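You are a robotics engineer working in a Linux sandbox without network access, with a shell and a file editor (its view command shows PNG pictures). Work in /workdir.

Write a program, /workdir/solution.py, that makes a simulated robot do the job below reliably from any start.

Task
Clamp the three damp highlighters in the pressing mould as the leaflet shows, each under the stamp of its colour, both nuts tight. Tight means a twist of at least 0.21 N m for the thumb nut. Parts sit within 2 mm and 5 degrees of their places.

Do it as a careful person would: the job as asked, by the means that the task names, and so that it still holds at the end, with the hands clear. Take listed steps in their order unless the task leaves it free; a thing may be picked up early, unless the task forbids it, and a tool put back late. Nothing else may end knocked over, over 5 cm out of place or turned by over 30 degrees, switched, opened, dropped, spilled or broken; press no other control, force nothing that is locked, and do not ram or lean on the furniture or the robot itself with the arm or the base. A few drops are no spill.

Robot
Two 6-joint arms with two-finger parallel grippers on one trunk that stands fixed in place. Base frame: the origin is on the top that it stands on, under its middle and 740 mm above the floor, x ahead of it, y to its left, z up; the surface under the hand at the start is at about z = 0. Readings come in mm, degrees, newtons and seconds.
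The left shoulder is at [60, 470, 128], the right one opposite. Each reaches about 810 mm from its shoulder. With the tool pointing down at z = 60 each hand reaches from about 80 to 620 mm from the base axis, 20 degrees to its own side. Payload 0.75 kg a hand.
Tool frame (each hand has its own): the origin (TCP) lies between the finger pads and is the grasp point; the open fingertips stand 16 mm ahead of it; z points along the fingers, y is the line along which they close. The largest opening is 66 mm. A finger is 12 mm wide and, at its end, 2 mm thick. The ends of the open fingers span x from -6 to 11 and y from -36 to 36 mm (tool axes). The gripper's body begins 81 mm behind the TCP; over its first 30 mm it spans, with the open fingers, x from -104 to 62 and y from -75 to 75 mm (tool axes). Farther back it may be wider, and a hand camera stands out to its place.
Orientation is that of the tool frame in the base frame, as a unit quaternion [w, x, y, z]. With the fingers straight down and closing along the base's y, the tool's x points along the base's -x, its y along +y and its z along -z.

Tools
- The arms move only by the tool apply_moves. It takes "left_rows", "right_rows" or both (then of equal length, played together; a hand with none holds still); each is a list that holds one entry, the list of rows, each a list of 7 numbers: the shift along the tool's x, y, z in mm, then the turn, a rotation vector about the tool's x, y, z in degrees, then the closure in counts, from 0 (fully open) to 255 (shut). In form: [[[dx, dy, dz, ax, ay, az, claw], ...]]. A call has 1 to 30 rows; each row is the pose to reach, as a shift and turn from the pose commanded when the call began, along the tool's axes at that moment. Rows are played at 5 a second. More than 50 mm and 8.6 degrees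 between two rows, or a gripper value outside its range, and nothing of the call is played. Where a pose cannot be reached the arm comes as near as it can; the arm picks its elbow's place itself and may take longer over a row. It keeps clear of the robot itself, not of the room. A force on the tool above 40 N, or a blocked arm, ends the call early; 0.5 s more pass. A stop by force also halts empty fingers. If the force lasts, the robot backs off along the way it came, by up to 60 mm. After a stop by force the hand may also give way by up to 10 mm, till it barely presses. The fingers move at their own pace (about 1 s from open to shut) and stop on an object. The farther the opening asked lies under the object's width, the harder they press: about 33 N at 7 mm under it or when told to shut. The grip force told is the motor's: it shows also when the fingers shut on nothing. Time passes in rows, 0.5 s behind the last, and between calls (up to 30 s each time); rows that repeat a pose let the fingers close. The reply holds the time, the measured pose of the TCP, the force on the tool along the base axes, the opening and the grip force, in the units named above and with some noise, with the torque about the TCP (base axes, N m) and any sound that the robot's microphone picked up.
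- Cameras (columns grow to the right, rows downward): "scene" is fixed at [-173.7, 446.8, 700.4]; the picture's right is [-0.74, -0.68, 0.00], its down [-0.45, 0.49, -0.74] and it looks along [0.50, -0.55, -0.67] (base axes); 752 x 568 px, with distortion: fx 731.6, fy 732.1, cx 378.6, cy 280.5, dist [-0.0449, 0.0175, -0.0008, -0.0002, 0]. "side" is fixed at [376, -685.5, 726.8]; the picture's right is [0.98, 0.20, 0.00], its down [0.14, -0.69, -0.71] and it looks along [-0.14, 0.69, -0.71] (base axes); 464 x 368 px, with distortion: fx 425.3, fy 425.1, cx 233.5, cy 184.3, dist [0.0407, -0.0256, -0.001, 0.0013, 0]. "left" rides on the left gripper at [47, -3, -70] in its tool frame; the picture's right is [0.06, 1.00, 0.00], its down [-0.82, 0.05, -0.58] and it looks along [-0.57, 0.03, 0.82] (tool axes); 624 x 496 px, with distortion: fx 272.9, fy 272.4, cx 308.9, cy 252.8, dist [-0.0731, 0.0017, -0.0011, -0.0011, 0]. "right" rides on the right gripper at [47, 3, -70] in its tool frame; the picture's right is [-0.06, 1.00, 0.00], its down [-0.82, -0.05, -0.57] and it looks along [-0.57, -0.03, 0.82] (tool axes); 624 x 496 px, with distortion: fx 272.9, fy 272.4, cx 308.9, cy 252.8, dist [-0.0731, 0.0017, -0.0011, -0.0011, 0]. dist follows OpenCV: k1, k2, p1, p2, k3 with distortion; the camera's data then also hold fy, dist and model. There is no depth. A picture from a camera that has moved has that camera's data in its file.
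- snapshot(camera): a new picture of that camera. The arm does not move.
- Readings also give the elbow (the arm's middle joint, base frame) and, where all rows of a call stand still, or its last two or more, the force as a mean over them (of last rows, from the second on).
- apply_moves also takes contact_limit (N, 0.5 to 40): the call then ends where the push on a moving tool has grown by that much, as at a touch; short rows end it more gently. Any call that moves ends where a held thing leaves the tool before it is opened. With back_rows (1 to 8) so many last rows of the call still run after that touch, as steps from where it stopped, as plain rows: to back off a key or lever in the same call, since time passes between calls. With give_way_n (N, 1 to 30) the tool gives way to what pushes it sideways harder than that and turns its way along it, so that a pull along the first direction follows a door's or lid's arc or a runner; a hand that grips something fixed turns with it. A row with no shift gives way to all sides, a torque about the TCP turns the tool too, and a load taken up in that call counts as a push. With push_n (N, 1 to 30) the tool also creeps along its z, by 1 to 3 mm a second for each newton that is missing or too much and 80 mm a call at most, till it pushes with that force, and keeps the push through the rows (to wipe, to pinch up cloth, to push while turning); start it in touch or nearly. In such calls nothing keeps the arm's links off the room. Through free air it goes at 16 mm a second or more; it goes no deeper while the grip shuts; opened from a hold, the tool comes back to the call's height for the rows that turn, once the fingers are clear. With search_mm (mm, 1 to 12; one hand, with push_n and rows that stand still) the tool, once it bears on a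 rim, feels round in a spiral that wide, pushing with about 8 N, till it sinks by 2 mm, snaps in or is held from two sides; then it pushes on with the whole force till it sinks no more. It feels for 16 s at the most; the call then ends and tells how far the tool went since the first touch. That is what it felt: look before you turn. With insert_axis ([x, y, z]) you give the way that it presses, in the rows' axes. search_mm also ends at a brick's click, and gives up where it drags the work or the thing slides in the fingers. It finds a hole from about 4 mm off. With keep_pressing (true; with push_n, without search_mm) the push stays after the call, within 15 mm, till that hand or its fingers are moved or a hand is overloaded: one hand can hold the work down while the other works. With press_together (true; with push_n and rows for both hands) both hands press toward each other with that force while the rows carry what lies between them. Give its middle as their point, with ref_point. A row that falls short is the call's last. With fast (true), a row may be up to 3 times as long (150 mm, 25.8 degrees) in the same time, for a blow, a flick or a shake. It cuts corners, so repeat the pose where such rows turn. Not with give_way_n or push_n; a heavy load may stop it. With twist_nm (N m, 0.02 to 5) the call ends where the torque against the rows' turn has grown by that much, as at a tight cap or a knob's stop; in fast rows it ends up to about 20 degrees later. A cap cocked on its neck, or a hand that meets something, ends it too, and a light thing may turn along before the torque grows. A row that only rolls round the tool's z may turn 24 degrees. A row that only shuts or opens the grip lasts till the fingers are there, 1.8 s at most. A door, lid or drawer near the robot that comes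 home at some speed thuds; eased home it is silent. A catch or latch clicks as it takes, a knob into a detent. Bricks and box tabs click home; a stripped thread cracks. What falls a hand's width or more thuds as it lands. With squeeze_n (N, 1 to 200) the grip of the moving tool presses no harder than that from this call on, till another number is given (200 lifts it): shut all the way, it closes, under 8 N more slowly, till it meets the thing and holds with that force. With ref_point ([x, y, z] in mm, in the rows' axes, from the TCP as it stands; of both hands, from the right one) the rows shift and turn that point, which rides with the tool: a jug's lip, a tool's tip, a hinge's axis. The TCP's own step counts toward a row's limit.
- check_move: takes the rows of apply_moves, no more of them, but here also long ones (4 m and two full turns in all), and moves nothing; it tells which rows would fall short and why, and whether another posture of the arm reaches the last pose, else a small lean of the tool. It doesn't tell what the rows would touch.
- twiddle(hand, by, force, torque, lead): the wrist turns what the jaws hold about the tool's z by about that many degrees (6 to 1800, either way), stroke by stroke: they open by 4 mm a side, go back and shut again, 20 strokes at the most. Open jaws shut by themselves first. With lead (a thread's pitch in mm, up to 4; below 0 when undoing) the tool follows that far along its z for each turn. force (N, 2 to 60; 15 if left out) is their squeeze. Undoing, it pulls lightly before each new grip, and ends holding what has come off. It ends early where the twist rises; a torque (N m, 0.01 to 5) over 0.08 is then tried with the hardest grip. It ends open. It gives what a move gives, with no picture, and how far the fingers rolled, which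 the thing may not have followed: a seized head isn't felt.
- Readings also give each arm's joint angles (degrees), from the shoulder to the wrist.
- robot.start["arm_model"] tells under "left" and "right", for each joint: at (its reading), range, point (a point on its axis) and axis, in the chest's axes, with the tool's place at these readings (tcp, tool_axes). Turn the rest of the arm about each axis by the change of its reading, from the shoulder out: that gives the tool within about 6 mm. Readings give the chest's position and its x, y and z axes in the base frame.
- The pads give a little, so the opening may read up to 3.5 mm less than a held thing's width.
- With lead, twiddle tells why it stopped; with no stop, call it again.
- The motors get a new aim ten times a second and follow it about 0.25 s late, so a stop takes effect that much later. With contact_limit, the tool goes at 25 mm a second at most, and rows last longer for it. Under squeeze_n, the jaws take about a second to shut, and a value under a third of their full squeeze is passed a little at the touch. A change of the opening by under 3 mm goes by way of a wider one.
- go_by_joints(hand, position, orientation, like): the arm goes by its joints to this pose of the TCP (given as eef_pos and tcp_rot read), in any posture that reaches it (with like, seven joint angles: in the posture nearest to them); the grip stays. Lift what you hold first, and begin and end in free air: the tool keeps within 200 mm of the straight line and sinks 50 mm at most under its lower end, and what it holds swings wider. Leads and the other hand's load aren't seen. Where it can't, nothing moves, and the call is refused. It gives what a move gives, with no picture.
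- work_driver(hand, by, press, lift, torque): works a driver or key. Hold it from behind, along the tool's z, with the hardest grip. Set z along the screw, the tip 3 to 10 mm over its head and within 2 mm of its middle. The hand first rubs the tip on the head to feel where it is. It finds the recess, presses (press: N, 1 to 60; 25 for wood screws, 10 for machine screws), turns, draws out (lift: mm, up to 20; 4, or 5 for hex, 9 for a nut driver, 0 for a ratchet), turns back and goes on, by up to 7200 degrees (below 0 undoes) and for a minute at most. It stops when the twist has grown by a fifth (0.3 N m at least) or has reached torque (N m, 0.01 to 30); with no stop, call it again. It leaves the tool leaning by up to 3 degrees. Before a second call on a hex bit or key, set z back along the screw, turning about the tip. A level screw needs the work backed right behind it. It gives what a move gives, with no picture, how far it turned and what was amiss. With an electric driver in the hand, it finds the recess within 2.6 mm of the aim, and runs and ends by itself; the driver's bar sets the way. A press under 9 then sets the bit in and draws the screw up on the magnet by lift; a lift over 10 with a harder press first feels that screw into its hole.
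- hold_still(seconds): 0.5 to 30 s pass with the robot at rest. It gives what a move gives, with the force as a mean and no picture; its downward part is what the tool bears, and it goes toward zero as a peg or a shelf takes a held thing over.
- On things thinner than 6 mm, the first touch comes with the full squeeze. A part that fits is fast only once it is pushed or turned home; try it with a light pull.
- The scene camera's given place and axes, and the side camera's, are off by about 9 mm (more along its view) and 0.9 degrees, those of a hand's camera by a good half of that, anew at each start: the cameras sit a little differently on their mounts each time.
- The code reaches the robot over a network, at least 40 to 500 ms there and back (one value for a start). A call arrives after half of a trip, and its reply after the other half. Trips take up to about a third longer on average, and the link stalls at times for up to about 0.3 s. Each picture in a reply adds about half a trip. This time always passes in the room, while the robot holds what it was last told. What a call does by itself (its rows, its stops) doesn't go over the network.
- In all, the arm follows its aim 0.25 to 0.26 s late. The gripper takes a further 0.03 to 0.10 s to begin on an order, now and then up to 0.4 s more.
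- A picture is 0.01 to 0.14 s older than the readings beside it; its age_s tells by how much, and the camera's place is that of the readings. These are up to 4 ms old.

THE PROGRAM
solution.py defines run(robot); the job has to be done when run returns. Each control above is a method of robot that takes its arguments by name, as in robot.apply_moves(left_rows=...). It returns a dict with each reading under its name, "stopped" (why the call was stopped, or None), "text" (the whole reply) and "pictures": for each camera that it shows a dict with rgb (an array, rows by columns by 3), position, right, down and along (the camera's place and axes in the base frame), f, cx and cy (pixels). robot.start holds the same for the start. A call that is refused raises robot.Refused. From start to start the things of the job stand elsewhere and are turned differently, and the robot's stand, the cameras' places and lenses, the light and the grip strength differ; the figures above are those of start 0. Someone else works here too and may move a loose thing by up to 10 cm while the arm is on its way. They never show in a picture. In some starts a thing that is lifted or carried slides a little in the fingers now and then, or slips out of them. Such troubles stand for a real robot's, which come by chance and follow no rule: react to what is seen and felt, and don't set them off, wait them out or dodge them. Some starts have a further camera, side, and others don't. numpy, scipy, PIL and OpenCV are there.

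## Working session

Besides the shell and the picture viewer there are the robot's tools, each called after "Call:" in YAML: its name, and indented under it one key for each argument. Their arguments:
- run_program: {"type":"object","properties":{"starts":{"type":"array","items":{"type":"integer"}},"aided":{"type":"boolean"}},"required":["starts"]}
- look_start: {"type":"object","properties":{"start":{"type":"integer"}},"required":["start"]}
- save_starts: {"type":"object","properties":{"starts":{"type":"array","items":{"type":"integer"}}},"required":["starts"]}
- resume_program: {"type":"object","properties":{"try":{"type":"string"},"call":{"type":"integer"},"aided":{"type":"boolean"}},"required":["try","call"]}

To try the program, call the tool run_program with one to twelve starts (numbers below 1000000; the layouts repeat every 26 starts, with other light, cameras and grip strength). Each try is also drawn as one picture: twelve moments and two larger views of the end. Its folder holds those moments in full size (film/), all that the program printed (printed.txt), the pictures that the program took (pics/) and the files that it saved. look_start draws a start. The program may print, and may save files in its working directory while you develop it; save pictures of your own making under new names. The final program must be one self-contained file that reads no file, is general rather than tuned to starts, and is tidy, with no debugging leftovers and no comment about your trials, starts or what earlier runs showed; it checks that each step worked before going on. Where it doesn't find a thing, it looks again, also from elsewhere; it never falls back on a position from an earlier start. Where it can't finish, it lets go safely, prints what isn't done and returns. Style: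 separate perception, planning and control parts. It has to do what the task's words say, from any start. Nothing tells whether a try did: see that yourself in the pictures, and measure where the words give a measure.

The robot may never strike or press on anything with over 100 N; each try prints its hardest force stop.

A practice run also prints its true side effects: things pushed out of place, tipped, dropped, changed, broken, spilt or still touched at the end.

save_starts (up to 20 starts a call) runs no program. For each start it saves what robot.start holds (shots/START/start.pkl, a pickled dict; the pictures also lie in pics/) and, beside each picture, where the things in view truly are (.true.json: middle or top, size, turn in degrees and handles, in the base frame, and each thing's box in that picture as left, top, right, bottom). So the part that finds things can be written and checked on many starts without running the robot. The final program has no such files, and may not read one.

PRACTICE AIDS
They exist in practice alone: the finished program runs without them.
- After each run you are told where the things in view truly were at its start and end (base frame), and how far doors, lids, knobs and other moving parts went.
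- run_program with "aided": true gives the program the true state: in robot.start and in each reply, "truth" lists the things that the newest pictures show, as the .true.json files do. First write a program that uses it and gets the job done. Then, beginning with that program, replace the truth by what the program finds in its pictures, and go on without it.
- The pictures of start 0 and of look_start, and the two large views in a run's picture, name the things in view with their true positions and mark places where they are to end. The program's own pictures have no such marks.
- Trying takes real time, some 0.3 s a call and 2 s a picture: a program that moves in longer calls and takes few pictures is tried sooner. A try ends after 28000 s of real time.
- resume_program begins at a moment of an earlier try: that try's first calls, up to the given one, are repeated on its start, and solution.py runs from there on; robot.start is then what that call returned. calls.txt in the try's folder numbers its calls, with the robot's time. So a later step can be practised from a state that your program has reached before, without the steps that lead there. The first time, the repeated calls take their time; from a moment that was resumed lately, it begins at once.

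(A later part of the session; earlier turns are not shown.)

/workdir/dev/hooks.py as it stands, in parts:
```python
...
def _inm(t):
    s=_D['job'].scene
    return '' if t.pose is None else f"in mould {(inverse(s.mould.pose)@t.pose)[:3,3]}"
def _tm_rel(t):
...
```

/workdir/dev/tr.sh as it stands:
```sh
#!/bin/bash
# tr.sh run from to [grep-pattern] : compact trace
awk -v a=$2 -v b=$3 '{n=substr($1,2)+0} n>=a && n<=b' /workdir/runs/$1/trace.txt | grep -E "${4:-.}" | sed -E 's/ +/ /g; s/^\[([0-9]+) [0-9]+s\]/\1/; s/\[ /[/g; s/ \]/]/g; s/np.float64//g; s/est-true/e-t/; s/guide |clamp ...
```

Call:
run_program:
  starts: [8,9,10,13]
  aided: true

```text
start 8: the program ran to its end; ended at 943 s after 602 calls; force stops 0; side effects: none; picture: runs/018_start8/film.png
truly, at the start (base frame, mm): damp gold pan middle [380.0, 168.0, 19.0], turned 90.0 degrees; gold stamp middle [317.0, -325.0, 16.0], turned -178.0 degrees; damp rose pan middle [220.0, 168.0, 19.0], turned 90.0 degrees; rose stamp middle [416.0, -209.0, 24.0], turned 144.0 degrees; damp bronze pan middle [300.0, 168.0, 19.0], turned 90.0 degrees; bronze stamp middle [141.0, -145.0, 20.0], turned 18.0 degrees; guide plate middle [400.0, -10.0, 14.0], turned -90.0 degrees; clamp bar middle [143.0, -9.0, 11.0], turned -62.0 degrees; thumb nut middle [322.0, -160.0, 17.0], turned 171.0 degrees; thumb nut middle [202.0, -222.0, 17.0], turned 36.0 degrees; mould base middle [295.0, -10.0, 46.0], turned -90.0 degrees; grey work board middle [300.0, -10.0, 8.0], turned -90.0 degrees; mould leaflet middle [565.0, -10.0, 133.0], turned -90.0 degrees; white wash cloth middle [255.0, -442.0, 19.0]
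truly, at the end (base frame, mm): damp gold pan middle [294.0, 41.0, 25.0], turned 91.0 degrees; gold stamp middle [294.0, 41.0, 45.0], turned -72.0 degrees; damp rose pan middle [294.0, -11.0, 25.0], turned 106.0 degrees; rose stamp middle [294.0, -9.0, 45.0], turned 176.0 degrees; damp bronze pan middle [294.0, -62.0, 25.0], turned 93.0 degrees; bronze stamp middle [295.0, -63.0, 45.0], turned 3.0 degrees; guide plate middle [294.0, -10.0, 30.0], turned -90.0 degrees; clamp bar middle [294.0, -10.0, 66.0], turned -90.0 degrees; thumb nut middle [294.0, -97.0, 80.0], turned -135.0 degrees; thumb nut middle [294.0, 77.0, 80.0], turned -20.0 degrees; white wash cloth middle [255.0, -442.0, 19.0]; mould base middle [294.0, -10.0, 46.0], turned -90.0 degrees; grey work board middle [300.0, -10.0, 8.0], turned -90.0 degrees; white tray middle [75.0, -662.0, 18.0], turned -90.0 degrees
Done: the mould is clamped.

start 9: the program ran to its end; ended at 1026 s after 606 calls; force stops 0; side effects: none; picture: runs/018_start9/film.png
truly, at the start (base frame, mm): damp gold pan middle [380.0, 168.0, 19.0], turned 90.0 degrees; gold stamp middle [415.0, -283.0, 24.0], turned -60.0 degrees; damp rose pan middle [220.0, 168.0, 19.0], turned 90.0 degrees; rose stamp middle [417.0, -212.0, 24.0], turned 11.0 degrees; damp bronze pan middle [300.0, 168.0, 19.0], turned 90.0 degrees; bronze stamp middle [108.0, -143.0, 16.0], turned -114.0 degrees; guide plate middle [400.0, -10.0, 14.0], turned -90.0 degrees; clamp bar middle [132.0, 21.0, 10.0], turned -108.0 degrees; thumb nut middle [218.0, -186.0, 17.0], turned -16.0 degrees; thumb nut middle [199.0, -119.0, 17.0], turned -15.0 degrees; mould base middle [295.0, -10.0, 46.0], turned -90.0 degrees; grey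 work board middle [300.0, -10.0, 8.0], turned -90.0 degrees; mould leaflet middle [565.0, 0.0, 133.0], turned -89.0 degrees; white wash cloth middle [255.0, -442.0, 19.0]
truly, at the end (base frame, mm): damp gold pan middle [295.0, 41.0, 25.0], turned 90.0 degrees; gold stamp middle [296.0, 41.0, 45.0], turned -150.0 degrees; damp rose pan middle [295.0, -10.0, 25.0], turned 75.0 degrees; rose stamp middle [294.0, -10.0, 45.0], turned 57.0 degrees; damp bronze pan middle [294.0, -63.0, 25.0], turned 74.0 degrees; bronze stamp middle [295.0, -62.0, 45.0], turned -99.0 degrees; guide plate middle [295.0, -11.0, 30.0], turned -91.0 degrees; clamp bar middle [295.0, -11.0, 66.0], turned -90.0 degrees; thumb nut middle [296.0, 76.0, 80.0], turned -90.0 degrees; thumb nut middle [294.0, -98.0, 80.0], turned 65.0 degrees; white wash cloth middle [255.0, -442.0, 19.0]; mould base middle [295.0, -11.0, 46.0], turned -90.0 degrees; grey work board middle [300.0, -10.0, 8.0], turned -90.0 degrees; white tray middle [75.0, -662.0, 18.0], turned -90.0 degrees
the second nut has moved
Done: the mould is clamped.

start 10: the program ran to its end; ended at 910 s after 588 calls; force stops 0; side effects: none; picture: runs/018_start10/film.png
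truly, at the start (base frame, mm): damp gold pan middle [430.0, 118.0, 19.0], turned 90.0 degrees; gold stamp middle [119.0, -43.0, 16.0], turned 28.0 degrees; damp rose pan middle [270.0, 118.0, 19.0], turned 90.0 degrees; rose stamp middle [316.0, -376.0, 16.0], turned 49.0 degrees; damp bronze pan middle [350.0, 118.0, 19.0], turned 90.0 degrees; bronze stamp middle [236.0, -285.0, 24.0], turned 14.0 degrees; guide plate middle [450.0, -60.0, 14.0], turned -90.0 degrees; clamp bar middle [253.0, -16.0, 13.0], turned -78.0 degrees; thumb nut middle [406.0, -413.0, 9.0], turned -84.0 degrees; thumb nut middle [433.0, -198.0, 17.0], turned -112.0 degrees; mould base middle [345.0, -60.0, 46.0], turned -90.0 degrees; grey work board middle [350.0, -60.0, 8.0], turned -90.0 degrees; mould leaflet middle [607.0, -181.0, 133.0], turned -91.0 degrees; white wash cloth middle [305.0, -492.0, 19.0]
truly, at the end (base frame, mm): damp gold pan middle [344.0, -8.0, 25.0], turned 29.0 degrees; gold stamp middle [344.0, -8.0, 45.0], turned -47.0 degrees; damp rose pan middle [343.0, -60.0, 25.0], turned 105.0 degrees; rose stamp middle [344.0, -60.0, 45.0], turned 65.0 degrees; damp bronze pan middle [343.0, -112.0, 25.0], turned -135.0 degrees; bronze stamp middle [344.0, -112.0, 45.0], turned 14.0 degrees; guide plate middle [344.0, -60.0, 30.0], turned -90.0 degrees; clamp bar middle [343.0, -60.0, 66.0], turned -90.0 degrees; thumb nut middle [344.0, 27.0, 80.0], turned -132.0 degrees; thumb nut middle [343.0, -147.0, 80.0], turned -6.0 degrees; white wash cloth middle [305.0, -492.0, 19.0]; mould base middle [343.0, -60.0, 46.0], turned -90.0 degrees; grey work board middle [350.0, -60.0, 8.0], turned -90.0 degrees; mould leaflet middle [607.0, -181.0, 133.0], turned -91.0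 degrees; white tray middle [125.0, -712.0, 18.0], turned -90.0 degrees
Done: the mould is clamped.

start 13: the program ran to its end; ended at 859 s after 632 calls; force stops 0; side effects: none; picture: runs/018_start13/film.png
truly, at the start (base frame, mm): damp gold pan middle [380.0, 168.0, 19.0], turned 90.0 degrees; gold stamp middle [339.0, -224.0, 24.0], turned -32.0 degrees; damp rose pan middle [220.0, 168.0, 19.0], turned 90.0 degrees; rose stamp middle [140.0, -163.0, 20.0], turned -43.0 degrees; damp bronze pan middle [300.0, 168.0, 19.0], turned 90.0 degrees; bronze stamp middle [151.0, -243.0, 22.0], turned 166.0 degrees; guide plate middle [412.0, 12.0, 14.0], turned 82.0 degrees; clamp bar middle [153.0, 109.0, 10.0], turned -89.0 degrees; thumb nut middle [350.0, -352.0, 9.0], turned -15.0 degrees; thumb nut middle [431.0, -247.0, 17.0], turned -176.0 degrees; mould base middle [295.0, -10.0, 46.0], turned -90.0 degrees; grey work board middle [300.0, -10.0, 8.0], turned -90.0 degrees; mould leaflet middle [565.0, -10.0, 133.0], turned -90.0 degrees; white wash cloth middle [255.0, -442.0, 19.0]
truly, at the end (base frame, mm): damp gold pan middle [294.0, 42.0, 25.0], turned 44.0 degrees; gold stamp middle [294.0, 42.0, 45.0], turned 43.0 degrees; damp rose pan middle [294.0, -10.0, 25.0], turned 134.0 degrees; rose stamp middle [295.0, -9.0, 45.0], turned -44.0 degrees; damp bronze pan middle [294.0, -62.0, 25.0], turned 133.0 degrees; bronze stamp middle [294.0, -61.0, 45.0], turned 165.0 degrees; guide plate middle [294.0, -10.0, 30.0], turned 90.0 degrees; clamp bar middle [294.0, -9.0, 66.0], turned -90.0 degrees; thumb nut middle [294.0, 77.0, 80.0], turned -54.0 degrees; thumb nut middle [293.0, -97.0, 80.0], turned -104.0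 degrees; white wash cloth middle [255.0, -442.0, 19.0]; mould base middle [294.0, -10.0, 46.0], turned -90.0 degrees; grey work board middle [300.0, -10.0, 8.0], turned -90.0 degrees; white tray middle [75.0, -662.0, 18.0], turned -90.0 degrees
the first nut has moved
Done: the mould is clamped.
```

```bash
cd /workdir; for S in 8 9 10 13; do echo == $S; W=200 dev/tr.sh 018_start$S 0 2000 'PROBE|SETB|SEATED|STROKE|UNSETT|Trace|Error|reply|STEP 10|FIND' | sed -E 's/\| true rel.*//; s/in mould //'; done
```

```text
== 8
36 SEATED gold pan True ([0.23, -0.26], '[-52. -0.2 13.2]', (0.5)) 
64 SEATED rose pan True ([0.36, -0.41], '[0.4 -0. 13.1]', (0.3)) 
84 SEATED bronze pan True ([0.4, -0.66], '[52.4 0. 12.8]', (0.5)) 
107 PROBE plate beside 0.34 over entry -3.51 F [-1.1, -1.5, -0.1]
117 SEATED plate True ([0.26, 0.26], '[0.2 0.2 16.2]', (0.1)) 
137 PROBE gold stamp beside 1.51 over entry -3.16 F [0.8, 1.9, 0.7]
142 SEATED gold stamp False ([1.38, 0.01], '[-53.2 0.7 21.5]', (0.1)) 
148 SEATED gold stamp False ([1.29, 0.04], '[-53.2 0.4 21.5]', (0.0)) 
162 PROBE gold stamp beside 0.87 over entry -2.68 F [-1.0, 1.8, 0.3]
168 SEATED gold stamp True ([0.42, 0.02], '[-51.6 0. 21.5]', (0.0)) 
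194 PROBE rose stamp beside 1.02 over entry -5.45 F [-0.7, -3.4, 1.6]
199 SEATED rose stamp True ([0.96, 0.02], '[-1. -0. 21.5]', (0.1)) 
218 PROBE bronze stamp beside 0.74 over entry -6.42 F [-2.1, -4.6, 0.2]
224 SEATED bronze stamp True ([0.5, 0.0], '[52.5 0.1 21.5]', (0.0)) 
247 PROBE bar beside 0.72 over entry -5.28 F [-3.5, 5.5, -2.5]
252 SEATED bar True ([0.92, -0.79], '[0.9 0.1 52.6]', (0.3)) 
277 UNSETTLED [0.7 2.2] 3.00 1.20
303 PROBE nut beside 0.28 over entry -4.32 F [-1.7, 2.2, 0.0]
373 PROBE nut beside 0.45 over entry -3.96 F [-0.9, -0.6, 1.9]
417 === STEP 10 tighten cpu 44.72
447 STROKE nut 0.13 rolled 298.58 peak 0.07 grip 31.50 F [1.7, 2.7, -0.2] 20:0.01/28.6 20:0.01/28.6 20:0.05/28.6 20:0.03/28.6 20:0.07/28.6 20:0.06/28.6 20:0.04/28.6 20:0.02/28.6 20:0.02/28.6 20:0.03/2
473 STROKE nut 0.13 rolled 299.68 peak 0.06 grip 30.70 F [-0.7, -0.9, -0.7] 20:0.00/28.8 20:0.00/28.8 20:0.03/28.8 20:0.01/28.8 20:0.04/28.8 20:0.01/28.8 20:0.01/28.8 20:0.05/28.8 20:0.06/28.8 20:0.03
484 STROKE nut 0.13 rolled 38.51 peak 0.32 grip 30.80 F [1.5, 0.6, -0.9] 2:0.06/28.9 4:0.03/28.9 8:0.05/28.9 15:0.18/28.7 10:0.45/28.4
522 STROKE nut 0.13 rolled 299.36 peak 0.12 grip 30.60 F [1.6, -2.5, -6.3] 20:0.05/28.3 20:0.04/28.3 20:0.06/28.3 20:0.09/28.3 18:0.04/28.3 20:0.08/28.3 19:0.05/28.3 20:0.02/28.3 20:0.04/28.3 20:0.04/
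537 STROKE nut 0.13 rolled 4.85 peak 0.17 grip 30.90 F [-1.7, -1.6, -2.0] 1:0.16/28.3 4:0.19/28.3
569 STROKE nut 0.31 rolled 154.71 peak 0.32 grip 30.70 F [0.4, -0.1, -1.0] 20:0.13/28.8 15:0.12/28.8 16:0.13/28.8 15:0.19/28.8 10:0.16/28.8 13:0.18/28.8 10:0.28/28.8 3:0.24/28.8 6:0.24/28.8 6:0.29/28.
583 STROKE nut 0.31 rolled 3.42 peak 0.40 grip 30.70 F [2.4, -4.7, -0.6] 0:0.36/28.2 3:0.44/28.1
597 STROKE nut 0.31 rolled 3.99 peak 0.32 grip 30.60 F [-0.2, 0.6, 6.2] 1:0.33/28.7 3:0.30/28.7
== 9
37 SEATED gold pan True ([0.24, -0.31], '[-52. -0.2 13.2]', (0.5)) 
60 SEATED rose pan True ([0.32, -0.22], '[-0.3 -0. 13.3]', (0.7)) 
82 SEATED bronze pan True ([0.62, -0.64], '[52.6 0. 12.9]', (0.6)) 
103 PROBE plate beside 0.87 over entry -3.50 F [-1.5, -2.0, -0.9]
111 SEATED plate True ([0.81, 0.28], '[0.7 0.2 16.2]', (0.0)) 
130 PROBE gold stamp beside 2.02 over entry -1.51 F [-0.1, -0.4, 1.2]
140 PROBE gold stamp beside 0.44 over entry -5.87 F [-2.9, -7.0, 0.1]
143 SEATED gold stamp True ([0.61, 0.03], '[-51.9 0.6 21.5]', (0.0)) 
169 UNSETTLED [1.2 0.7] 0.50 1.50
171 PROBE rose stamp beside 0.35 over entry -4.16 F [-0.9, -1.2, 0.4]
175 SEATED rose stamp True ([0.27, 0.03], '[-0.3 -0. 21.5]', (0.1)) 
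200 PROBE bronze stamp beside 0.60 over entry -3.39 F [-0.9, -0.6, 1.4]
205 SEATED bronze stamp True ([0.39, 0.03], '[51.7 0.2 21.5]', (0.0)) 
226 PROBE bar beside 0.70 over entry -4.58 F [-3.6, -6.3, -2.4]
231 SEATED bar True ([1.35, -0.82], '[-1.3 -0.3 52.4]', (0.2)) 
275 PROBE nut beside 0.13 over entry -4.36 F [-1.0, 4.4, 5.8]
335 SETBACK the nut has moved
362 PROBE nut beside 0.06 over entry -5.04 F [-1.8, -5.6, 2.2]
411 === STEP 10 tighten cpu 42.56
437 STROKE nut 0.13 rolled 299.30 peak 0.06 grip 33.10 F [2.9, 5.2, 0.3] 20:0.06/28.8 20:0.06/28.8 20:0.02/28.8 20:0.00/28.8 20:0.02/28.8 20:0.04/28.8 20:0.04/28.8 19:0.02/28.8 20:0.03/28.8 20:0.05/28
461 STROKE nut 0.13 rolled 299.32 peak 0.16 grip 32.60 F [-2.4, -3.1, 0.8] 20:0.08/29.1 19:0.02/29.1 20:-0.04/29.1 20:-0.01/29.1 20:0.04/29.1 20:0.03/29.1 20:0.05/29.1 20:0.02/29.1 20:0.03/29.1 20:0.0
505 STROKE nut 0.13 rolled 298.87 peak 0.06 grip 33.00 F [1.7, -2.7, 2.2] 20:0.03/28.4 20:0.02/28.5 20:0.03/28.5 20:0.05/28.5 20:0.07/28.5 20:0.04/28.5 20:0.05/28.5 20:0.06/28.5 20:0.05/28.5 20:0.01/2
528 STROKE nut 0.13 rolled 283.54 peak 0.20 grip 33.20 F [-2.6, 4.5, -0.2] 16:0.03/28.3 20:0.07/28.3 20:0.06/28.3 20:0.02/28.3 20:0.01/28.3 20:0.05/28.3 20:0.04/28.3 20:0.04/28.3 20:0.04/28.3 20:0.05/
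557 STROKE nut 0.31 rolled 127.87 peak 0.26 grip 32.70 F [0.8, 0.2, -0.1] 2:0.03/28.7 4:0.05/28.7 8:0.09/28.7 16:0.10/28.7 17:0.10/28.7 18:0.11/28.7 17:0.14/28.7 14:0.21/28.7 8:0.18/28.7 11:0.20/28.7 
568 STROKE nut 0.31 rolled 12.42 peak 0.33 grip 33.10 F [2.1, 3.2, 0.6] 1:0.27/28.7 3:0.24/28.7 6:0.31/28.7 3:0.36/28.7
586 STROKE nut 0.31 rolled 3.55 peak 0.35 grip 32.90 F [0.5, 1.8, -1.0] 0:0.37/28.7 3:0.33/28.7
601 STROKE nut 0.31 rolled 7.86 peak 0.34 grip 33.30 F [3.3, 3.3, 0.0] 2:0.14/28.3 3:0.33/28.2 3:0.34/28.0
== 10
35 SEATED gold pan True ([0.15, -0.43], '[-52. -0.2 13.1]', (0.4)) 
58 SEATED rose pan True ([0.26, -0.24], '[-0.2 -0.1 13.3]', (0.4)) 
99 SEATED bronze pan True ([0.56, -0.77], '[51.8 0.5 12.7]', (0.7)) 
124 PROBE plate beside 0.87 over entry -4.67 F [-1.2, -2.7, -0.7]
132 SEATED plate True ([0.63, 0.26], '[-0. 0.5 16.2]', (0.0)) 
153 PROBE gold stamp beside 0.83 over entry -4.76 F [-3.4, -4.9, -0.1]
158 SEATED gold stamp True ([0.5, 0.02], '[-52.4 0.3 21.5]', (0.1)) 
179 PROBE rose stamp beside 1.42 over entry -3.14 F [-0.1, 0.3, 1.8]
185 SEATED rose stamp True ([0.1, 0.0], '[0.1 0.1 21.5]', (0.1)) 
205 PROBE bronze stamp beside 1.96 over entry -1.48 F [-1.0, 0.0, 4.4]
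211 PROBE bronze stamp beside 0.54 over entry -5.10 F [-2.0, -2.7, -0.4]
216 SEATED bronze stamp True ([0.38, 0.03], '[52.4 0.1 21.5]', (0.1)) 
238 PROBE bar beside 1.07 over entry -2.36 F [1.5, 0.1, 0.8]
243 SEATED bar True ([1.5, -1.06], '[-1.4 -0.3 52.4]', (0.5)) 
290 PROBE nut beside 1.21 over entry -1.23 F [-0.1, 1.8, 6.1]
296 PROBE nut beside 0.65 over entry -4.68 F [-2.3, 2.0, 1.2]
373 PROBE nut beside 0.38 over entry -4.75 F [-0.7, -1.5, 0.8]
415 === STEP 10 tighten cpu 43.65
442 STROKE nut 0.13 rolled 299.33 peak 0.06 grip 33.30 F [0.9, 2.3, -3.2] 20:0.05/28.0 20:0.04/28.0 20:0.07/28.0 20:0.03/28.0 20:0.03/28.0 20:0.03/28.0 20:0.06/27.9 20:0.02/28.0 20:0.02/28.0 20:0.03/2
465 STROKE nut 0.13 rolled 282.81 peak 0.28 grip 33.00 F [-0.7, -2.1, 0.6] 15:0.03/28.0 21:0.04/28.0 20:0.04/28.0 20:0.03/28.0 20:0.07/27.9 20:0.02/27.9 20:0.03/27.9 20:0.03/27.9 20:0.03/27.9 20:0.07/
503 STROKE nut 0.13 rolled 299.31 peak 0.08 grip 33.20 F [-1.9, 0.7, -9.6] 20:0.05/28.1 20:0.05/28.1 20:0.04/28.1 20:0.04/28.1 20:0.08/28.1 19:-0.03/28.2 20:0.03/28.2 20:0.03/28.2 20:0.02/28.2 20:0.03
523 STROKE nut 0.13 rolled 179.75 peak 0.24 grip 33.20 F [0.0, -1.7, -0.1] 2:0.02/28.0 4:0.03/28.0 8:0.02/28.0 16:0.05/28.0 20:0.09/28.0 18:0.07/28.0 20:0.05/28.0 20:0.05/28.0 20:0.04/28.0 20:0.04/28.
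551 STROKE nut 0.31 rolled 119.70 peak 0.31 grip 33.40 F [3.7, 5.8, -1.5] 8:0.11/28.0 16:0.11/28.0 16:0.16/28.0 13:0.15/28.0 13:0.16/28.0 12:0.19/28.0 10:0.25/28.0 5:0.31/28.0 3:0.30/28.0 3:0.26/28.0 
566 STROKE nut 0.31 rolled 3.02 peak 0.36 grip 33.10 F [-1.4, 1.9, 0.7] 1:0.30/28.0 2:0.43/28.0
583 STROKE nut 0.31 rolled 9.31 peak 0.33 grip 32.90 F [-0.7, -0.5, 0.6] 1:0.32/28.2 3:0.29/28.2 3:0.32/28.2 3:0.34/28.2
== 13
33 SEATED gold pan True ([0.08, -0.18], '[-52.1 -0. 13.3]', (0.5)) 
53 SEATED rose pan True ([0.34, -0.34], '[0.3 0.1 13.2]', (0.3)) 
72 SEATED bronze pan True ([0.24, -0.72], '[52.1 0.2 12.8]', (0.3)) 
97 PROBE plate beside 0.58 over entry -3.17 F [-0.5, 2.4, -0.3]
106 SEATED plate True ([0.26, 0.15], '[0.1 0.2 16.1]', (0.0)) 
131 PROBE gold stamp beside 1.32 over entry -5.45 F [-4.3, -10.6, -2.2]
140 SEATED gold stamp False ([1.23, 0.01], '[-51.6 -1.2 21.5]', (0.0)) 
146 SEATED gold stamp False ([1.56, 0.03], '[-51.6 -1.5 21.5]', (0.0)) 
166 PROBE gold stamp beside 0.32 over entry -5.75 F [-2.3, 4.8, -0.4]
169 SEATED gold stamp True ([0.14, 0.03], '[-51.9 -0. 21.5]', (0.0)) 
195 PROBE rose stamp beside 2.17 over entry -0.78 F [0.6, -1.0, 3.6]
201 PROBE rose stamp beside 1.79 over entry -1.46 F [-1.1, -1.5, 5.2]
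208 PROBE rose stamp beside 1.09 over entry -3.25 F [-0.7, -1.3, 0.1]
213 SEATED rose stamp True ([0.78, 0.03], '[-0.4 0.6 21.5]', (0.0)) 
232 PROBE bronze stamp beside 0.73 over entry -3.40 F [-0.2, 0.6, -0.1]
236 SEATED bronze stamp True ([0.76, 0.04], '[51.5 0.6 21.5]', (0.0)) 
257 PROBE bar beside 0.70 over entry -5.49 F [-2.9, 5.2, -1.9]
262 SEATED bar True ([0.48, -0.52], '[-0.4 0. 52.8]', (0.2)) 
288 SETBACK the nut has moved
312 PROBE nut beside 0.96 over entry -2.25 F [1.0, 1.1, 1.3]
382 PROBE nut beside 0.29 over entry -3.03 F [-0.6, -1.2, -0.2]
436 === STEP 10 tighten cpu 46.21
463 STROKE nut 0.13 rolled 299.04 peak 0.07 grip 21.00 F [0.8, 2.7, -5.5] 20:0.04/29.0 20:0.02/29.0 20:0.02/29.0 20:0.07/29.0 20:0.05/29.0 20:0.01/29.0 20:0.06/29.0 20:0.05/29.0 20:0.08/29.0 19:0.06/2
486 STROKE nut 0.13 rolled 278.81 peak 0.23 grip 20.60 F [-2.0, -1.6, 3.3] 16:0.04/29.0 20:0.04/29.0 20:0.04/29.0 20:0.05/29.0 20:0.05/29.0 20:0.05/29.0 20:0.01/29.0 20:0.07/29.0 20:0.02/29.0 20:0.04/
522 STROKE nut 0.13 rolled 300.08 peak 0.06 grip 20.80 F [-1.1, -0.9, -1.1] 20:0.06/28.2 20:0.06/28.2 20:0.05/28.1 20:0.02/28.1 20:0.03/28.1 20:0.01/28.1 20:0.05/28.1 20:0.02/28.1 20:0.03/28.1 20:0.01
542 STROKE nut 0.13 rolled 188.63 peak 0.17 grip 21.00 F [-2.4, 1.0, 0.0] 2:-0.01/28.2 4:0.04/28.2 8:0.07/28.2 16:0.05/28.2 20:0.01/28.2 20:0.03/28.2 20:0.03/28.2 20:0.06/28.2 20:0.04/28.2 20:0.03/28.
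572 STROKE nut 0.31 rolled 137.21 peak 0.25 grip 21.10 F [-0.8, -0.3, 0.1] 1:0.10/29.0 4:0.08/29.0 8:0.07/29.0 16:0.08/29.0 19:0.13/29.0 15:0.15/29.0 13:0.15/29.0 13:0.24/29.2 6:0.22/29.2 7:0.24/29.2 
585 STROKE nut 0.31 rolled 41.13 peak 0.29 grip 21.00 F [-0.2, -5.3, 0.8] 1:0.21/29.0 5:0.14/29.0 8:0.19/28.1 10:0.32/28.1 3:0.25/28.0 6:0.12/27.9 10:0.23/27.1
596 STROKE nut 0.31 rolled 7.67 peak 0.33 grip 20.80 F [1.4, -0.6, -0.1] 1:0.26/28.7 4:0.32/28.6 3:0.34/28.6
613 STROKE nut 0.31 rolled 14.73 peak 0.40 grip 20.60 F [2.9, -7.1, -0.6] 1:0.14/28.9 4:0.07/28.8 6:0.41/28.9 3:0.39/28.3
627 STROKE nut 0.31 rolled 3.45 peak 0.34 grip 21.00 F [1.3, 1.5, 8.8] 0:0.36/28.2 3:0.32/28.2
```

```bash
cd /workdir; ls; wc -l src/*.py dev/hooks.py; cat build.sh
```

```text
build.sh
dev
mont.py
pics
runs
shots
show.py
solution.py
src
start0
  150 src/a_geom.py
  294 src/b_shapes.py
  349 src/c_vision.py
  231 src/d_scene.py
  253 src/e_plan.py
  220 src/f_control.py
  299 src/g_skills.py
  212 src/h_job.py
  111 dev/hooks.py
 2119 total
#!/bin/bash
cd /workdir
if [ "$1" = final ]; then cat src/*.py > solution.py; else cat src/*.py dev/hooks.py $1 > solution.py; fi
python3 -c "import ast;ast.parse(open('/workdir/solution.py').read())" && wc -l solution.py
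```

```bash
cd /workdir; cat src/h_job.py
```

```text
# --------------------------------------------------------------------------------------
# The job
# --------------------------------------------------------------------------------------

OVERVIEWS = {"left": [(330, 170, 250, 0), (300, 130, 170, -80), (170, 170, 250, 0)],
             "right": [(340, -260, 250, 0), (300, -110, 170, 80), (170, -250, 250, 0)]}
FURTHER_VIEWS = {"left": [(380, 60, 200, -30), (250, 250, 220, 60), (230, 100, 220, -130)],
                 "right": [(400, -330, 200, -40), (260, -330, 230, -100), (250, -140, 220, 150)]}
PARKED = {"left": (220, 330, 200, -20), "right": (220, -330, 200, 20)}
CLEAR_OF_BAR = BAR_TOP + 2.2
TIME_LIMIT = 3600.0


class Job:
    def __init__(self, robot):
        self.link, self.scene = Link(robot), Scene(robot.start)
        self.planner = Planner(self.scene)
        self.hands = {name: NutHand(self.link, self.scene.eyes[name], self.planner) for name in HANDS}
        self.steps, self.active = assembly_steps(self.scene), self.hands["right"]
        self.current, self.tight = self.steps[0], False

    def park(self, name):
        hand, goal = self.hands[name], tool_pose(*PARKED[name])
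        if distance(hand.tool(), goal) > 30:
            hand.travel(goal)

    def use(self, name):
        """The hand of that name, with the other one out of its way."""
        self.park(HANDS[1 - HANDS.index(name)])
        self.active = self.hands[name]
        return self.active

    def tour(self, views):
        pictures = []
        for name, hand in self.hands.items():
            for view in views[name]:
                hand.move([tool_pose(*view)], 32.0)
                pictures.append(hand.picture())
            hand.move([tool_pose(*PARKED[name])], 32.0)
        return pictures

    def survey(self):
        scene, start = self.scene, self.link.reply
        pictures = [Picture(scene.eyes[name], start["pictures"][name], start) for name in HANDS]
        pictures += self.tour(OVERVIEWS)
        if not scene.calibrate(pictures):
            pictures += self.tour(FURTHER_VIEWS)
            if not scene.calibrate(pictures):
                raise Failure("the mould was not found")
        scene.survey(pictures)
        if len(scene.known()) < len(scene.parts) + 2:
            self.resurvey(FURTHER_VIEWS)

    def resurvey(self, views):
        for name in HANDS:
            self.park(name)
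        pictures = self.tour(views)
        for picture in pictures:
            self.scene.register(picture)
        self.scene.survey(pictures)

    def search(self, part):
        """Looks for a part round the hand that last had to do with it, then everywhere."""
        scene, hand = self.scene, self.active
        place = hand.tool()
        for turn in (0, 70, -70):
            heading = self.planner.bearing(hand.hand, place[:3, 3]) + turn
            view = tool_pose(*place[:2, 3], 165, heading) @ pose((20, 0, 0))
            hand.travel(self.planner.within_reach(hand.hand, view))
            if scene.find_near(part, [hand.look()], place):
                return
        for views in (OVERVIEWS, FURTHER_VIEWS):
            self.resurvey(views)
            if part.pose is not None:
                return
        raise Failure("the " + part.name + " was not found")

    def free_hand(self, step):
        """Puts down what the hand still holds, and brings it up, open and empty."""
        hand, part = self.active, step.part
        if hand.held and hand.holds(step):
            spot = self.planner.resting_place(step, hand.hand)
            try:
                if spot is not None:
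                    return hand.set_down(step, spot)
            except Setback as setback:
                print(setback)
        if hand.held:
            if hand.holds(step):
                hand.touch_down()
            part.pose, part.holder, hand.held = None, None, None
        hand.set_opening(step.handling.opening)
        hand.rise(max(20.0, 110 - hand.tool()[2, 3]))

    def is_seated(self, step, picture):
        scene, part = self.scene, step.part
        lying = scene.in_mould(part)
        part.pose = scene.mould.pose @ level_pose(*lying[:2, 3], step.seat[2, 3], yaw_of(lying))
        spread = (3, 3, 0.1, 0.1, 0.1, 2) if step.handling.firm else (3, 3, 2, 3, 3, 2)
        if scene.refine(part, [picture], spread, 4) < 0.55:
            part.pose = None
            return False
        beside, over = step.offsets(scene.in_mould(part))
        return beside < step.tolerance and over < 1.2 * len(step.feet) and tilt_of(part.pose) < 3

    def place(self, step):
        """One attempt: the part goes to its seat, or to a spot from where it can."""
        part, is_nut = step.part, step.handling is NUT_GRIP
        if part.pose is None:
            self.search(part)
        name, grip, spot = self.planner.next_move(step)
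        hand = self.use(name)
        hand.approach(step, grip)
        beside, over = step.offsets(self.scene.in_mould(part))
        if is_nut and beside < 6 and abs(over) < 9:
            hand.come_to_nut(part)
        elif not is_nut and beside < 3 and over < 3 and self.is_seated(step, hand.last_picture):
            return True
        elif part.pose is None:
            return False
        else:
            hand.take(step, grip)
            if spot is not None:
                hand.set_down(step, spot)
                return False
            hand.insert(step)
            if not is_nut:
                return self.is_seated(step, hand.let_go(step))
            part.pose, part.holder, hand.held = self.scene.mould.pose @ step.seat, None, None
            hand.start_thread(part)
        hand.run_down(part, CLEAR_OF_BAR)
        hand.leave_nut()
        return True

    def check_time(self):
        if self.link.reply["time_s"] > TIME_LIMIT:
            raise Failure("the time is up")

    def install(self, step):
        self.current = step
        for _ in range(10):
            self.check_time()
            try:
                step.part.seated = self.place(step)
            except Setback as setback:
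                print(setback)
                self.free_hand(step)
            if step.part.seated:
                return
        raise Failure("the " + step.part.name + " could not be seated")

    def visit(self, nut, skill, amount):
        """Uses a skill on a nut with the hand that reaches it best, anew after a setback."""
        tool = tool_pose(*nut.pose[:3, 3])
        name = max(HANDS, key=lambda hand: self.planner.spare_reach(hand, tool))
        for _ in range(4):
            self.check_time()
            try:
                self.use(name).come_to_nut(nut)
                return skill(self.active, nut, amount)
            except Setback as setback:
                print(setback)
            finally:
                self.active.leave_nut()
        raise Failure("the " + nut.name + " could not be tightened")

    def tighten(self):
        """Tightens the nuts by turns, till one that was tight has stayed so.

        The bar rocks on an outer stamp, so the nut that meets it first goes down too far by a
        sixth of the other's gap; it is turned back by that much, and the bar ends level."""
        first, second = self.scene.nuts
        gap = max(self.scene.in_mould(first)[2, 3] - BAR_TOP, 0)
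        self.visit(second, NutHand.meet_bar, min(30 + 360 * gap / 6 / PITCH, 240))
        self.visit(first, NutHand.screw, SNUG)
        for count, nut in enumerate([second, first] * 4):
            if self.visit(nut, NutHand.screw, TIGHT) < 35 and count > 1:
                break
        self.tight = True

    def work(self):
        self.survey()
        for step in self.steps:
            self.install(step)
        self.tighten()

    def finish(self):
        """Leaves the hands empty and clear, and tells what is not done."""
        actions = [lambda name=name: self.park(name) for name in HANDS]
        if self.active.held or self.active.tool()[2, 3] < 110:
            actions.insert(0, lambda: self.free_hand(self.current))
        for action in actions:
            try:
                action()
            except Setback as setback:
                print(setback)
        left = ["the " + part.name + " is not in its place"
                for part in self.scene.parts if not part.seated]
        left += [] if self.tight else ["the nuts are not tight"]
        print("Not done: " + "; ".join(left) if left else "Done: the mould is clamped.")


def run(robot):
    job = Job(robot)
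    try:
        job.work()
    except (Failure, Setback) as trouble:
        print("Stopped:", trouble)
    finally:
        job.finish()
```

```bash
cd /workdir; cat src/g_skills.py
```

```text
# --------------------------------------------------------------------------------------
# Control: the skills of a hand
# --------------------------------------------------------------------------------------

AIMS = ((0, 0), (0, 0), (0.7, 0), (-0.7, 0), (0, 0.7), (0, -0.7))   # round where a hole is expected


class Hand(Arm):
    """Each skill checks its result, and raises Setback where that is amiss."""

    def __init__(self, link, eye, planner):
        super().__init__(link, eye, planner)
        self.scene = planner.scene

    def look(self):
        picture = self.picture()
        self.scene.register(picture)
        return picture

    def holds(self, step):
        return abs(self.opening() + 1 - step.handling.width) < 4

    def rise(self, height):
        """Goes straight up, as far as the arm reaches."""
        tool = self.tool()
        for step in np.linspace(height, 0, 8):
            if self.planner.spare_reach(self.hand, shifted(tool, z=step)) > 6:
                break
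        goals = [shifted(tool, z=step)]
        if step < height:
            goals.append(self.planner.within_reach(self.hand, shifted(tool, z=height)))
        self.move(goals, 10)

    def grasp_pose(self, step, grip):
        """Where the tool takes the part as it now lies, with the fingertips off the ground."""
        part, opening = step.part, step.handling.opening
        frame = self.planner.best_turn(self.hand, part.pose, grip, step, opening, 35)[1]
        if frame is None:
            raise Setback("the " + part.name + " lies out of this hand's reach")
        part.pose, points = frame, transform(frame @ grip, gripper_points(opening))
        lift = np.clip((self.scene.surface(points, part) + 1.2 - points[:, 2]).max(), 0, 2.5)
        return shifted(frame @ grip, z=lift)

    def approach(self, step, grip):
        """Comes to just over the part, making sure on the way where it lies."""
        scene, part = self.scene, step.part
        over = part.shape.height - step.handling.tip_height
        self.set_opening(step.handling.opening)
        self.travel(self.planner.within_reach(
            self.hand, shifted(self.grasp_pose(step, grip), z=over + 65)))
        pictures, expected = [self.look()], part.pose
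        if scene.relocate(part, pictures) < 0.75:
            if not scene.find_near(part, pictures, expected) or distance(part.pose, expected) > 25:
                raise Setback("the " + part.name + " is not where it was")
        self.travel(shifted(self.grasp_pose(step, grip), z=over + 14))
        pictures.append(self.look())
        if min(scene.relocate(part, pictures), scene.backing(part, pictures[1:])) < 0.6:
            part.pose = None
            raise Setback("the " + part.name + " has moved")

    def take(self, step, grip):
        """Takes up the part that the hand has approached."""
        part, goal = step.part, self.grasp_pose(step, grip)
        over = part.shape.height - step.handling.tip_height
        self.move([shifted(goal, z=over + 5)], 5)
        self.settle(shifted(goal, z=over + 5), FINGERTIP, 1.8, 3.0)
        self.move([shifted(goal, z=2)], 4, 0)
        if self.settle(goal, FINGERTIP, 0.9, 0.9, 0.1)[1] < 2.5:
            self.set_opening(0, step.handling.squeeze)
        if not self.holds(step):
            part.pose = None
            raise Setback("the " + part.name + " was missed")
        part.pose, part.holder, part.seated = inverse(self.tool()) @ part.pose, self.hand, False
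        self.held = part
        self.rise(14)
        self.watch(step)

    def watch(self, step):
        """Checks that the part is still held, and sees how it sits between the pads."""
        if not self.holds(step):
            raise Setback("the " + step.part.name + " has slipped out")
        if self.scene.relocate_held(step.part, self.look(), step.handling.firm) < 0.45:
            raise Setback("the " + step.part.name + " has shifted in the fingers")

    def over(self, step, frame, rise):
        """The equal of a frame that the held part is best brought to."""
        best = self.planner.best_turn(self.hand, frame, inverse(step.part.pose), step,
                                      step.handling.width + 8, rise)[1]
        if best is None:
            raise Setback("the " + step.part.name + " cannot be put there as it is held")
        return best

    def let_go(self, step):
        """Opens, rises clear and looks at the part where it has come to lie."""
        part = step.part
        if self.held:
            part.pose, part.holder, self.held = self.tool() @ part.pose, None, None
        self.set_opening(step.handling.width + 9)
        self.rise(part.shape.height - step.handling.tip_height + 25)
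        return self.look()

    def touch_down(self):
        """Lowers the hand till what it holds meets something."""
        goal = self.tool()
        for _ in range(int((goal[2, 3] - FINGERTIP[2]) / 5)):
            goal = shifted(goal, z=-5)
            if not self.move([goal], 3, 0) or difference(self.tool(), goal)[2] > 4:
                break
        self.relax()

    def set_down(self, step, spot):
        part = step.part
        frame = self.over(step, spot, 15)
        self.travel(shifted(frame @ inverse(part.pose), z=14))
        if not self.holds(step):
            raise Setback("the " + part.name + " has slipped out")
        self.scene.relocate_held(part, self.look(), step.handling.firm)
        self.move([shifted(frame @ inverse(part.pose), z=4)], 5)
        self.settle(shifted(frame @ inverse(part.pose), z=0.3), part.pose[:3, 3], 3.0, 1.2, 0)
        if self.scene.relocate(part, [self.let_go(step)]) < 0.6:
            part.pose = None
            raise Setback("the " + part.name + " does not lie where it was put")

    def seat_pose(self, step, frame, height):
        """The tool's pose for the held part at a height over its frame in the mould."""
        return shifted(self.scene.mould.pose @ frame @ inverse(step.part.pose), z=height)

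    def held_offsets(self, step):
        self.watch(step)
        return step.offsets(inverse(self.scene.mould.pose) @ self.tool() @ step.part.pose)

    def enter(self, step, frame):
        """Brings the held part from over the mould a little way on to the studs, or into its well."""
        for aim in AIMS:
            aimed = shifted(frame, *aim)
            self.move([self.seat_pose(step, aimed, step.entry + 7)], 5)
            self.watch(step)
            point = step.part.pose[:3, 3]
            if step.entry < 4:
                return
            self.settle(self.seat_pose(step, aimed, step.entry + 3.5), point, 0.5, 1.5)
            self.nudge(self.seat_pose(step, aimed, step.entry - 4.5), point, True)
            if self.held_offsets(step)[1] < step.entry - 1.8:
                return
        raise Setback("the " + step.part.name + " does not go in")

    def insert(self, step):
        """Brings the held part to its seat; a pan is let go just over its shallow pocket."""
        part, mould = step.part, self.scene.mould
        frame = inverse(mould.pose) @ self.over(step, mould.pose @ step.seat, step.entry + 14)
        self.travel(self.seat_pose(step, frame, step.entry + 14))
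        self.watch(step)
        self.enter(step, frame)
        point = part.pose[:3, 3]
        for height in np.linspace(step.entry - 4.5, 8, 1 + int(step.entry / 14))[1:]:
            goal = self.seat_pose(step, frame, height)
            self.move([goal], 3, 0)
            if self.settle(goal, point, 1.2, 2.5, 0)[1] > 4:
                raise Setback("the " + part.name + " sticks on its way down")
        goal = self.seat_pose(step, frame, step.entry + 1.0 if step.entry < 4 else 0.5)
        if self.settle(goal, point, 0.45 * step.tolerance, 1.3, 0.1)[1] > 3:
            raise Setback("the " + part.name + " does not go all the way down")


ROLL_LIMIT = 150.0
NUT_FLATS = 28.3      # the opening with the pads on two flats; any less, and the nut is sliding out
NUT_OPENING = 38.5
LIGHT_SQUEEZE = 12
SNUG = 0.13           # N m
TIGHT = 0.31          # N m as read: the 0.21 asked for, the wrist's friction and a margin
TIGHT_ENOUGH = 0.27   # N m as read, where the pads slip before TIGHT is reached


class NutHand(Hand):
    """Turns the thumb nuts on their studs by rolling the wrist."""

    def nut_pose(self, nut):
        """The tool's pose round a nut, with the wrist rolled as it is."""
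        heading = yaw_of(self.tool() @ pose(turn=DOWN))
        return level_pose(*nut.pose[:3, 3], heading) @ grip_of(NUT_GRIP, 0)

    def release_nut(self):
        if self.opening() < NUT_OPENING - 3:
            self.relax()
            self.set_opening(NUT_OPENING)

    def gauge_nut(self, nut):
        """Lets go of a nut and sees how high its underside stands in the mould."""
        def on_stud(level):
            return self.scene.mould.pose @ pose((STUDS[int(x > 0)], 0, level))

        self.release_nut()
        x, _, expected = self.scene.in_mould(nut)[:3, 3]
        pictures = [self.look()]
        guesses = [(on_stud(expected + z), (0.3, 0.3, 2, 0.1, 0.1, 0.1)) for z in (0, 3, -3)]
        seen = self.scene.best_fit(nut, pictures, guesses, 3) > 0.5
        height = self.scene.in_mould(nut)[2, 3] if seen else expected
        nut.pose = on_stud(height)
        if not seen:
            raise Setback("the " + nut.name + " is not seen on its stud")
        return height

    def come_to_nut(self, nut):
        heading = self.planner.bearing(self.hand, nut.pose[:3, 3])
        self.set_opening(NUT_OPENING)
        self.travel(level_pose(*nut.pose[:3, 3], heading) @ pose((0, 0, 30)) @ grip_of(NUT_GRIP, 0))
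        self.gauge_nut(nut)
        self.settle(shifted(self.nut_pose(nut), z=22), FINGERTIP * UP, 2.0, 4.0)
        self.move([shifted(self.nut_pose(nut), z=2)], 6)

    def leave_nut(self):
        self.release_nut()
        self.rise(40)

    def regrip(self, nut, squeeze, roll=-ROLL_LIMIT):
        """Opens, rolls the wrist back and takes hold of the nut again."""
        self.release_nut()
        self.roll(roll - self.wrist_roll(), 24)
        goal = self.nut_pose(nut)
        self.move([goal])
        beside, over = self.settle(goal, FINGERTIP * UP, 0.7, 1.3)
        if beside < 2.0 and abs(over) < 2.6:
            self.set_opening(0, squeeze)
        if abs(self.opening() - NUT_FLATS - 0.5) > 2:
            raise Setback("the " + nut.name + " was missed on its stud")

    def turn_nut(self, nut, angle):
        """Rolls the wrist as far as it can; returns how far it went."""
        start = self.wrist_roll()
        if not self.roll(min(angle, ROLL_LIMIT - start), 20):
            raise Setback("the hand was stopped at the " + nut.name)
        rolled = self.wrist_roll() - start
        nut.pose = shifted(nut.pose, z=-PITCH * rolled / 360)
        return rolled

    def twist(self):
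        """The torque with which the nut resists."""
        return self.reading("moment")[2]

    def start_thread(self, nut):
        """Turns a nut that rests on its stud, bearing lightly on it."""
        self.nudge(shifted(self.tool(), z=-1.5), FINGERTIP, True)
        self.turn_nut(nut, 300)

    def run_down(self, nut, height):
        """Screws a nut down with long strokes till it is seen at this height, or meets the bar."""
        before = np.inf
        for _ in range(5):
            gap = self.gauge_nut(nut) - height
            if gap < 0.6:
                return
            if gap > before - 0.5:
                self.regrip(nut, LIGHT_SQUEEZE)
                self.start_thread(nut)
                gap -= PITCH
            for angle in np.diff(np.minimum([0, 300, 600, 900], gap / PITCH * 360)):
                if angle > 30:
                    self.regrip(nut, LIGHT_SQUEEZE)
                    self.turn_nut(nut, angle)
                    if self.twist() > SNUG:
                        return
            before = gap
        raise Setback("the " + nut.name + " does not go down its thread")

    def stroke(self, nut, torque):
        """Turns in short steps toward a torque, till it is reached or the pads may be slipping.

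        Returns how far the wrist rolled, and the highest torque that lasted for two steps."""
        angle, rolled, strained, twists, peak = 2.0, 0.0, 0.0, [0.0], 0.0
        for _ in range(40):
            rolled += self.turn_nut(nut, angle)
            twists.append(self.twist())
            peak = max(peak, np.mean(twists[-2:]))
            strained += angle * (max(twists) > 0.2)
            if (peak >= torque or strained > 45 or self.opening() < NUT_FLATS - 0.6
                    or self.wrist_roll() > ROLL_LIMIT - 3):
                break
            angle = min(2 * angle, np.clip((TIGHT - twists[-1]) / 0.012, 3, 20))
        return rolled, peak

    def screw(self, nut, torque):
        """Turns a nut till it resists with this torque; returns how far the wrist rolled."""
        total, near_misses = 0.0, 0
        for _ in range(8):
            self.regrip(nut, FULL_SQUEEZE)
            rolled, peak = self.stroke(nut, torque)
            total, near_misses = total + rolled, near_misses + (peak >= TIGHT_ENOUGH)
            if peak >= torque or near_misses == 3:
                return total
            self.gauge_nut(nut)
        raise Setback("the " + nut.name + " does not get tight")

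    def meet_bar(self, nut, back):
        """Screws a nut down till it bears on the bar, and back by an angle."""
        self.screw(nut, SNUG)
        self.regrip(nut, FULL_SQUEEZE, back / 2)
        self.turn_nut(nut, -back)
```

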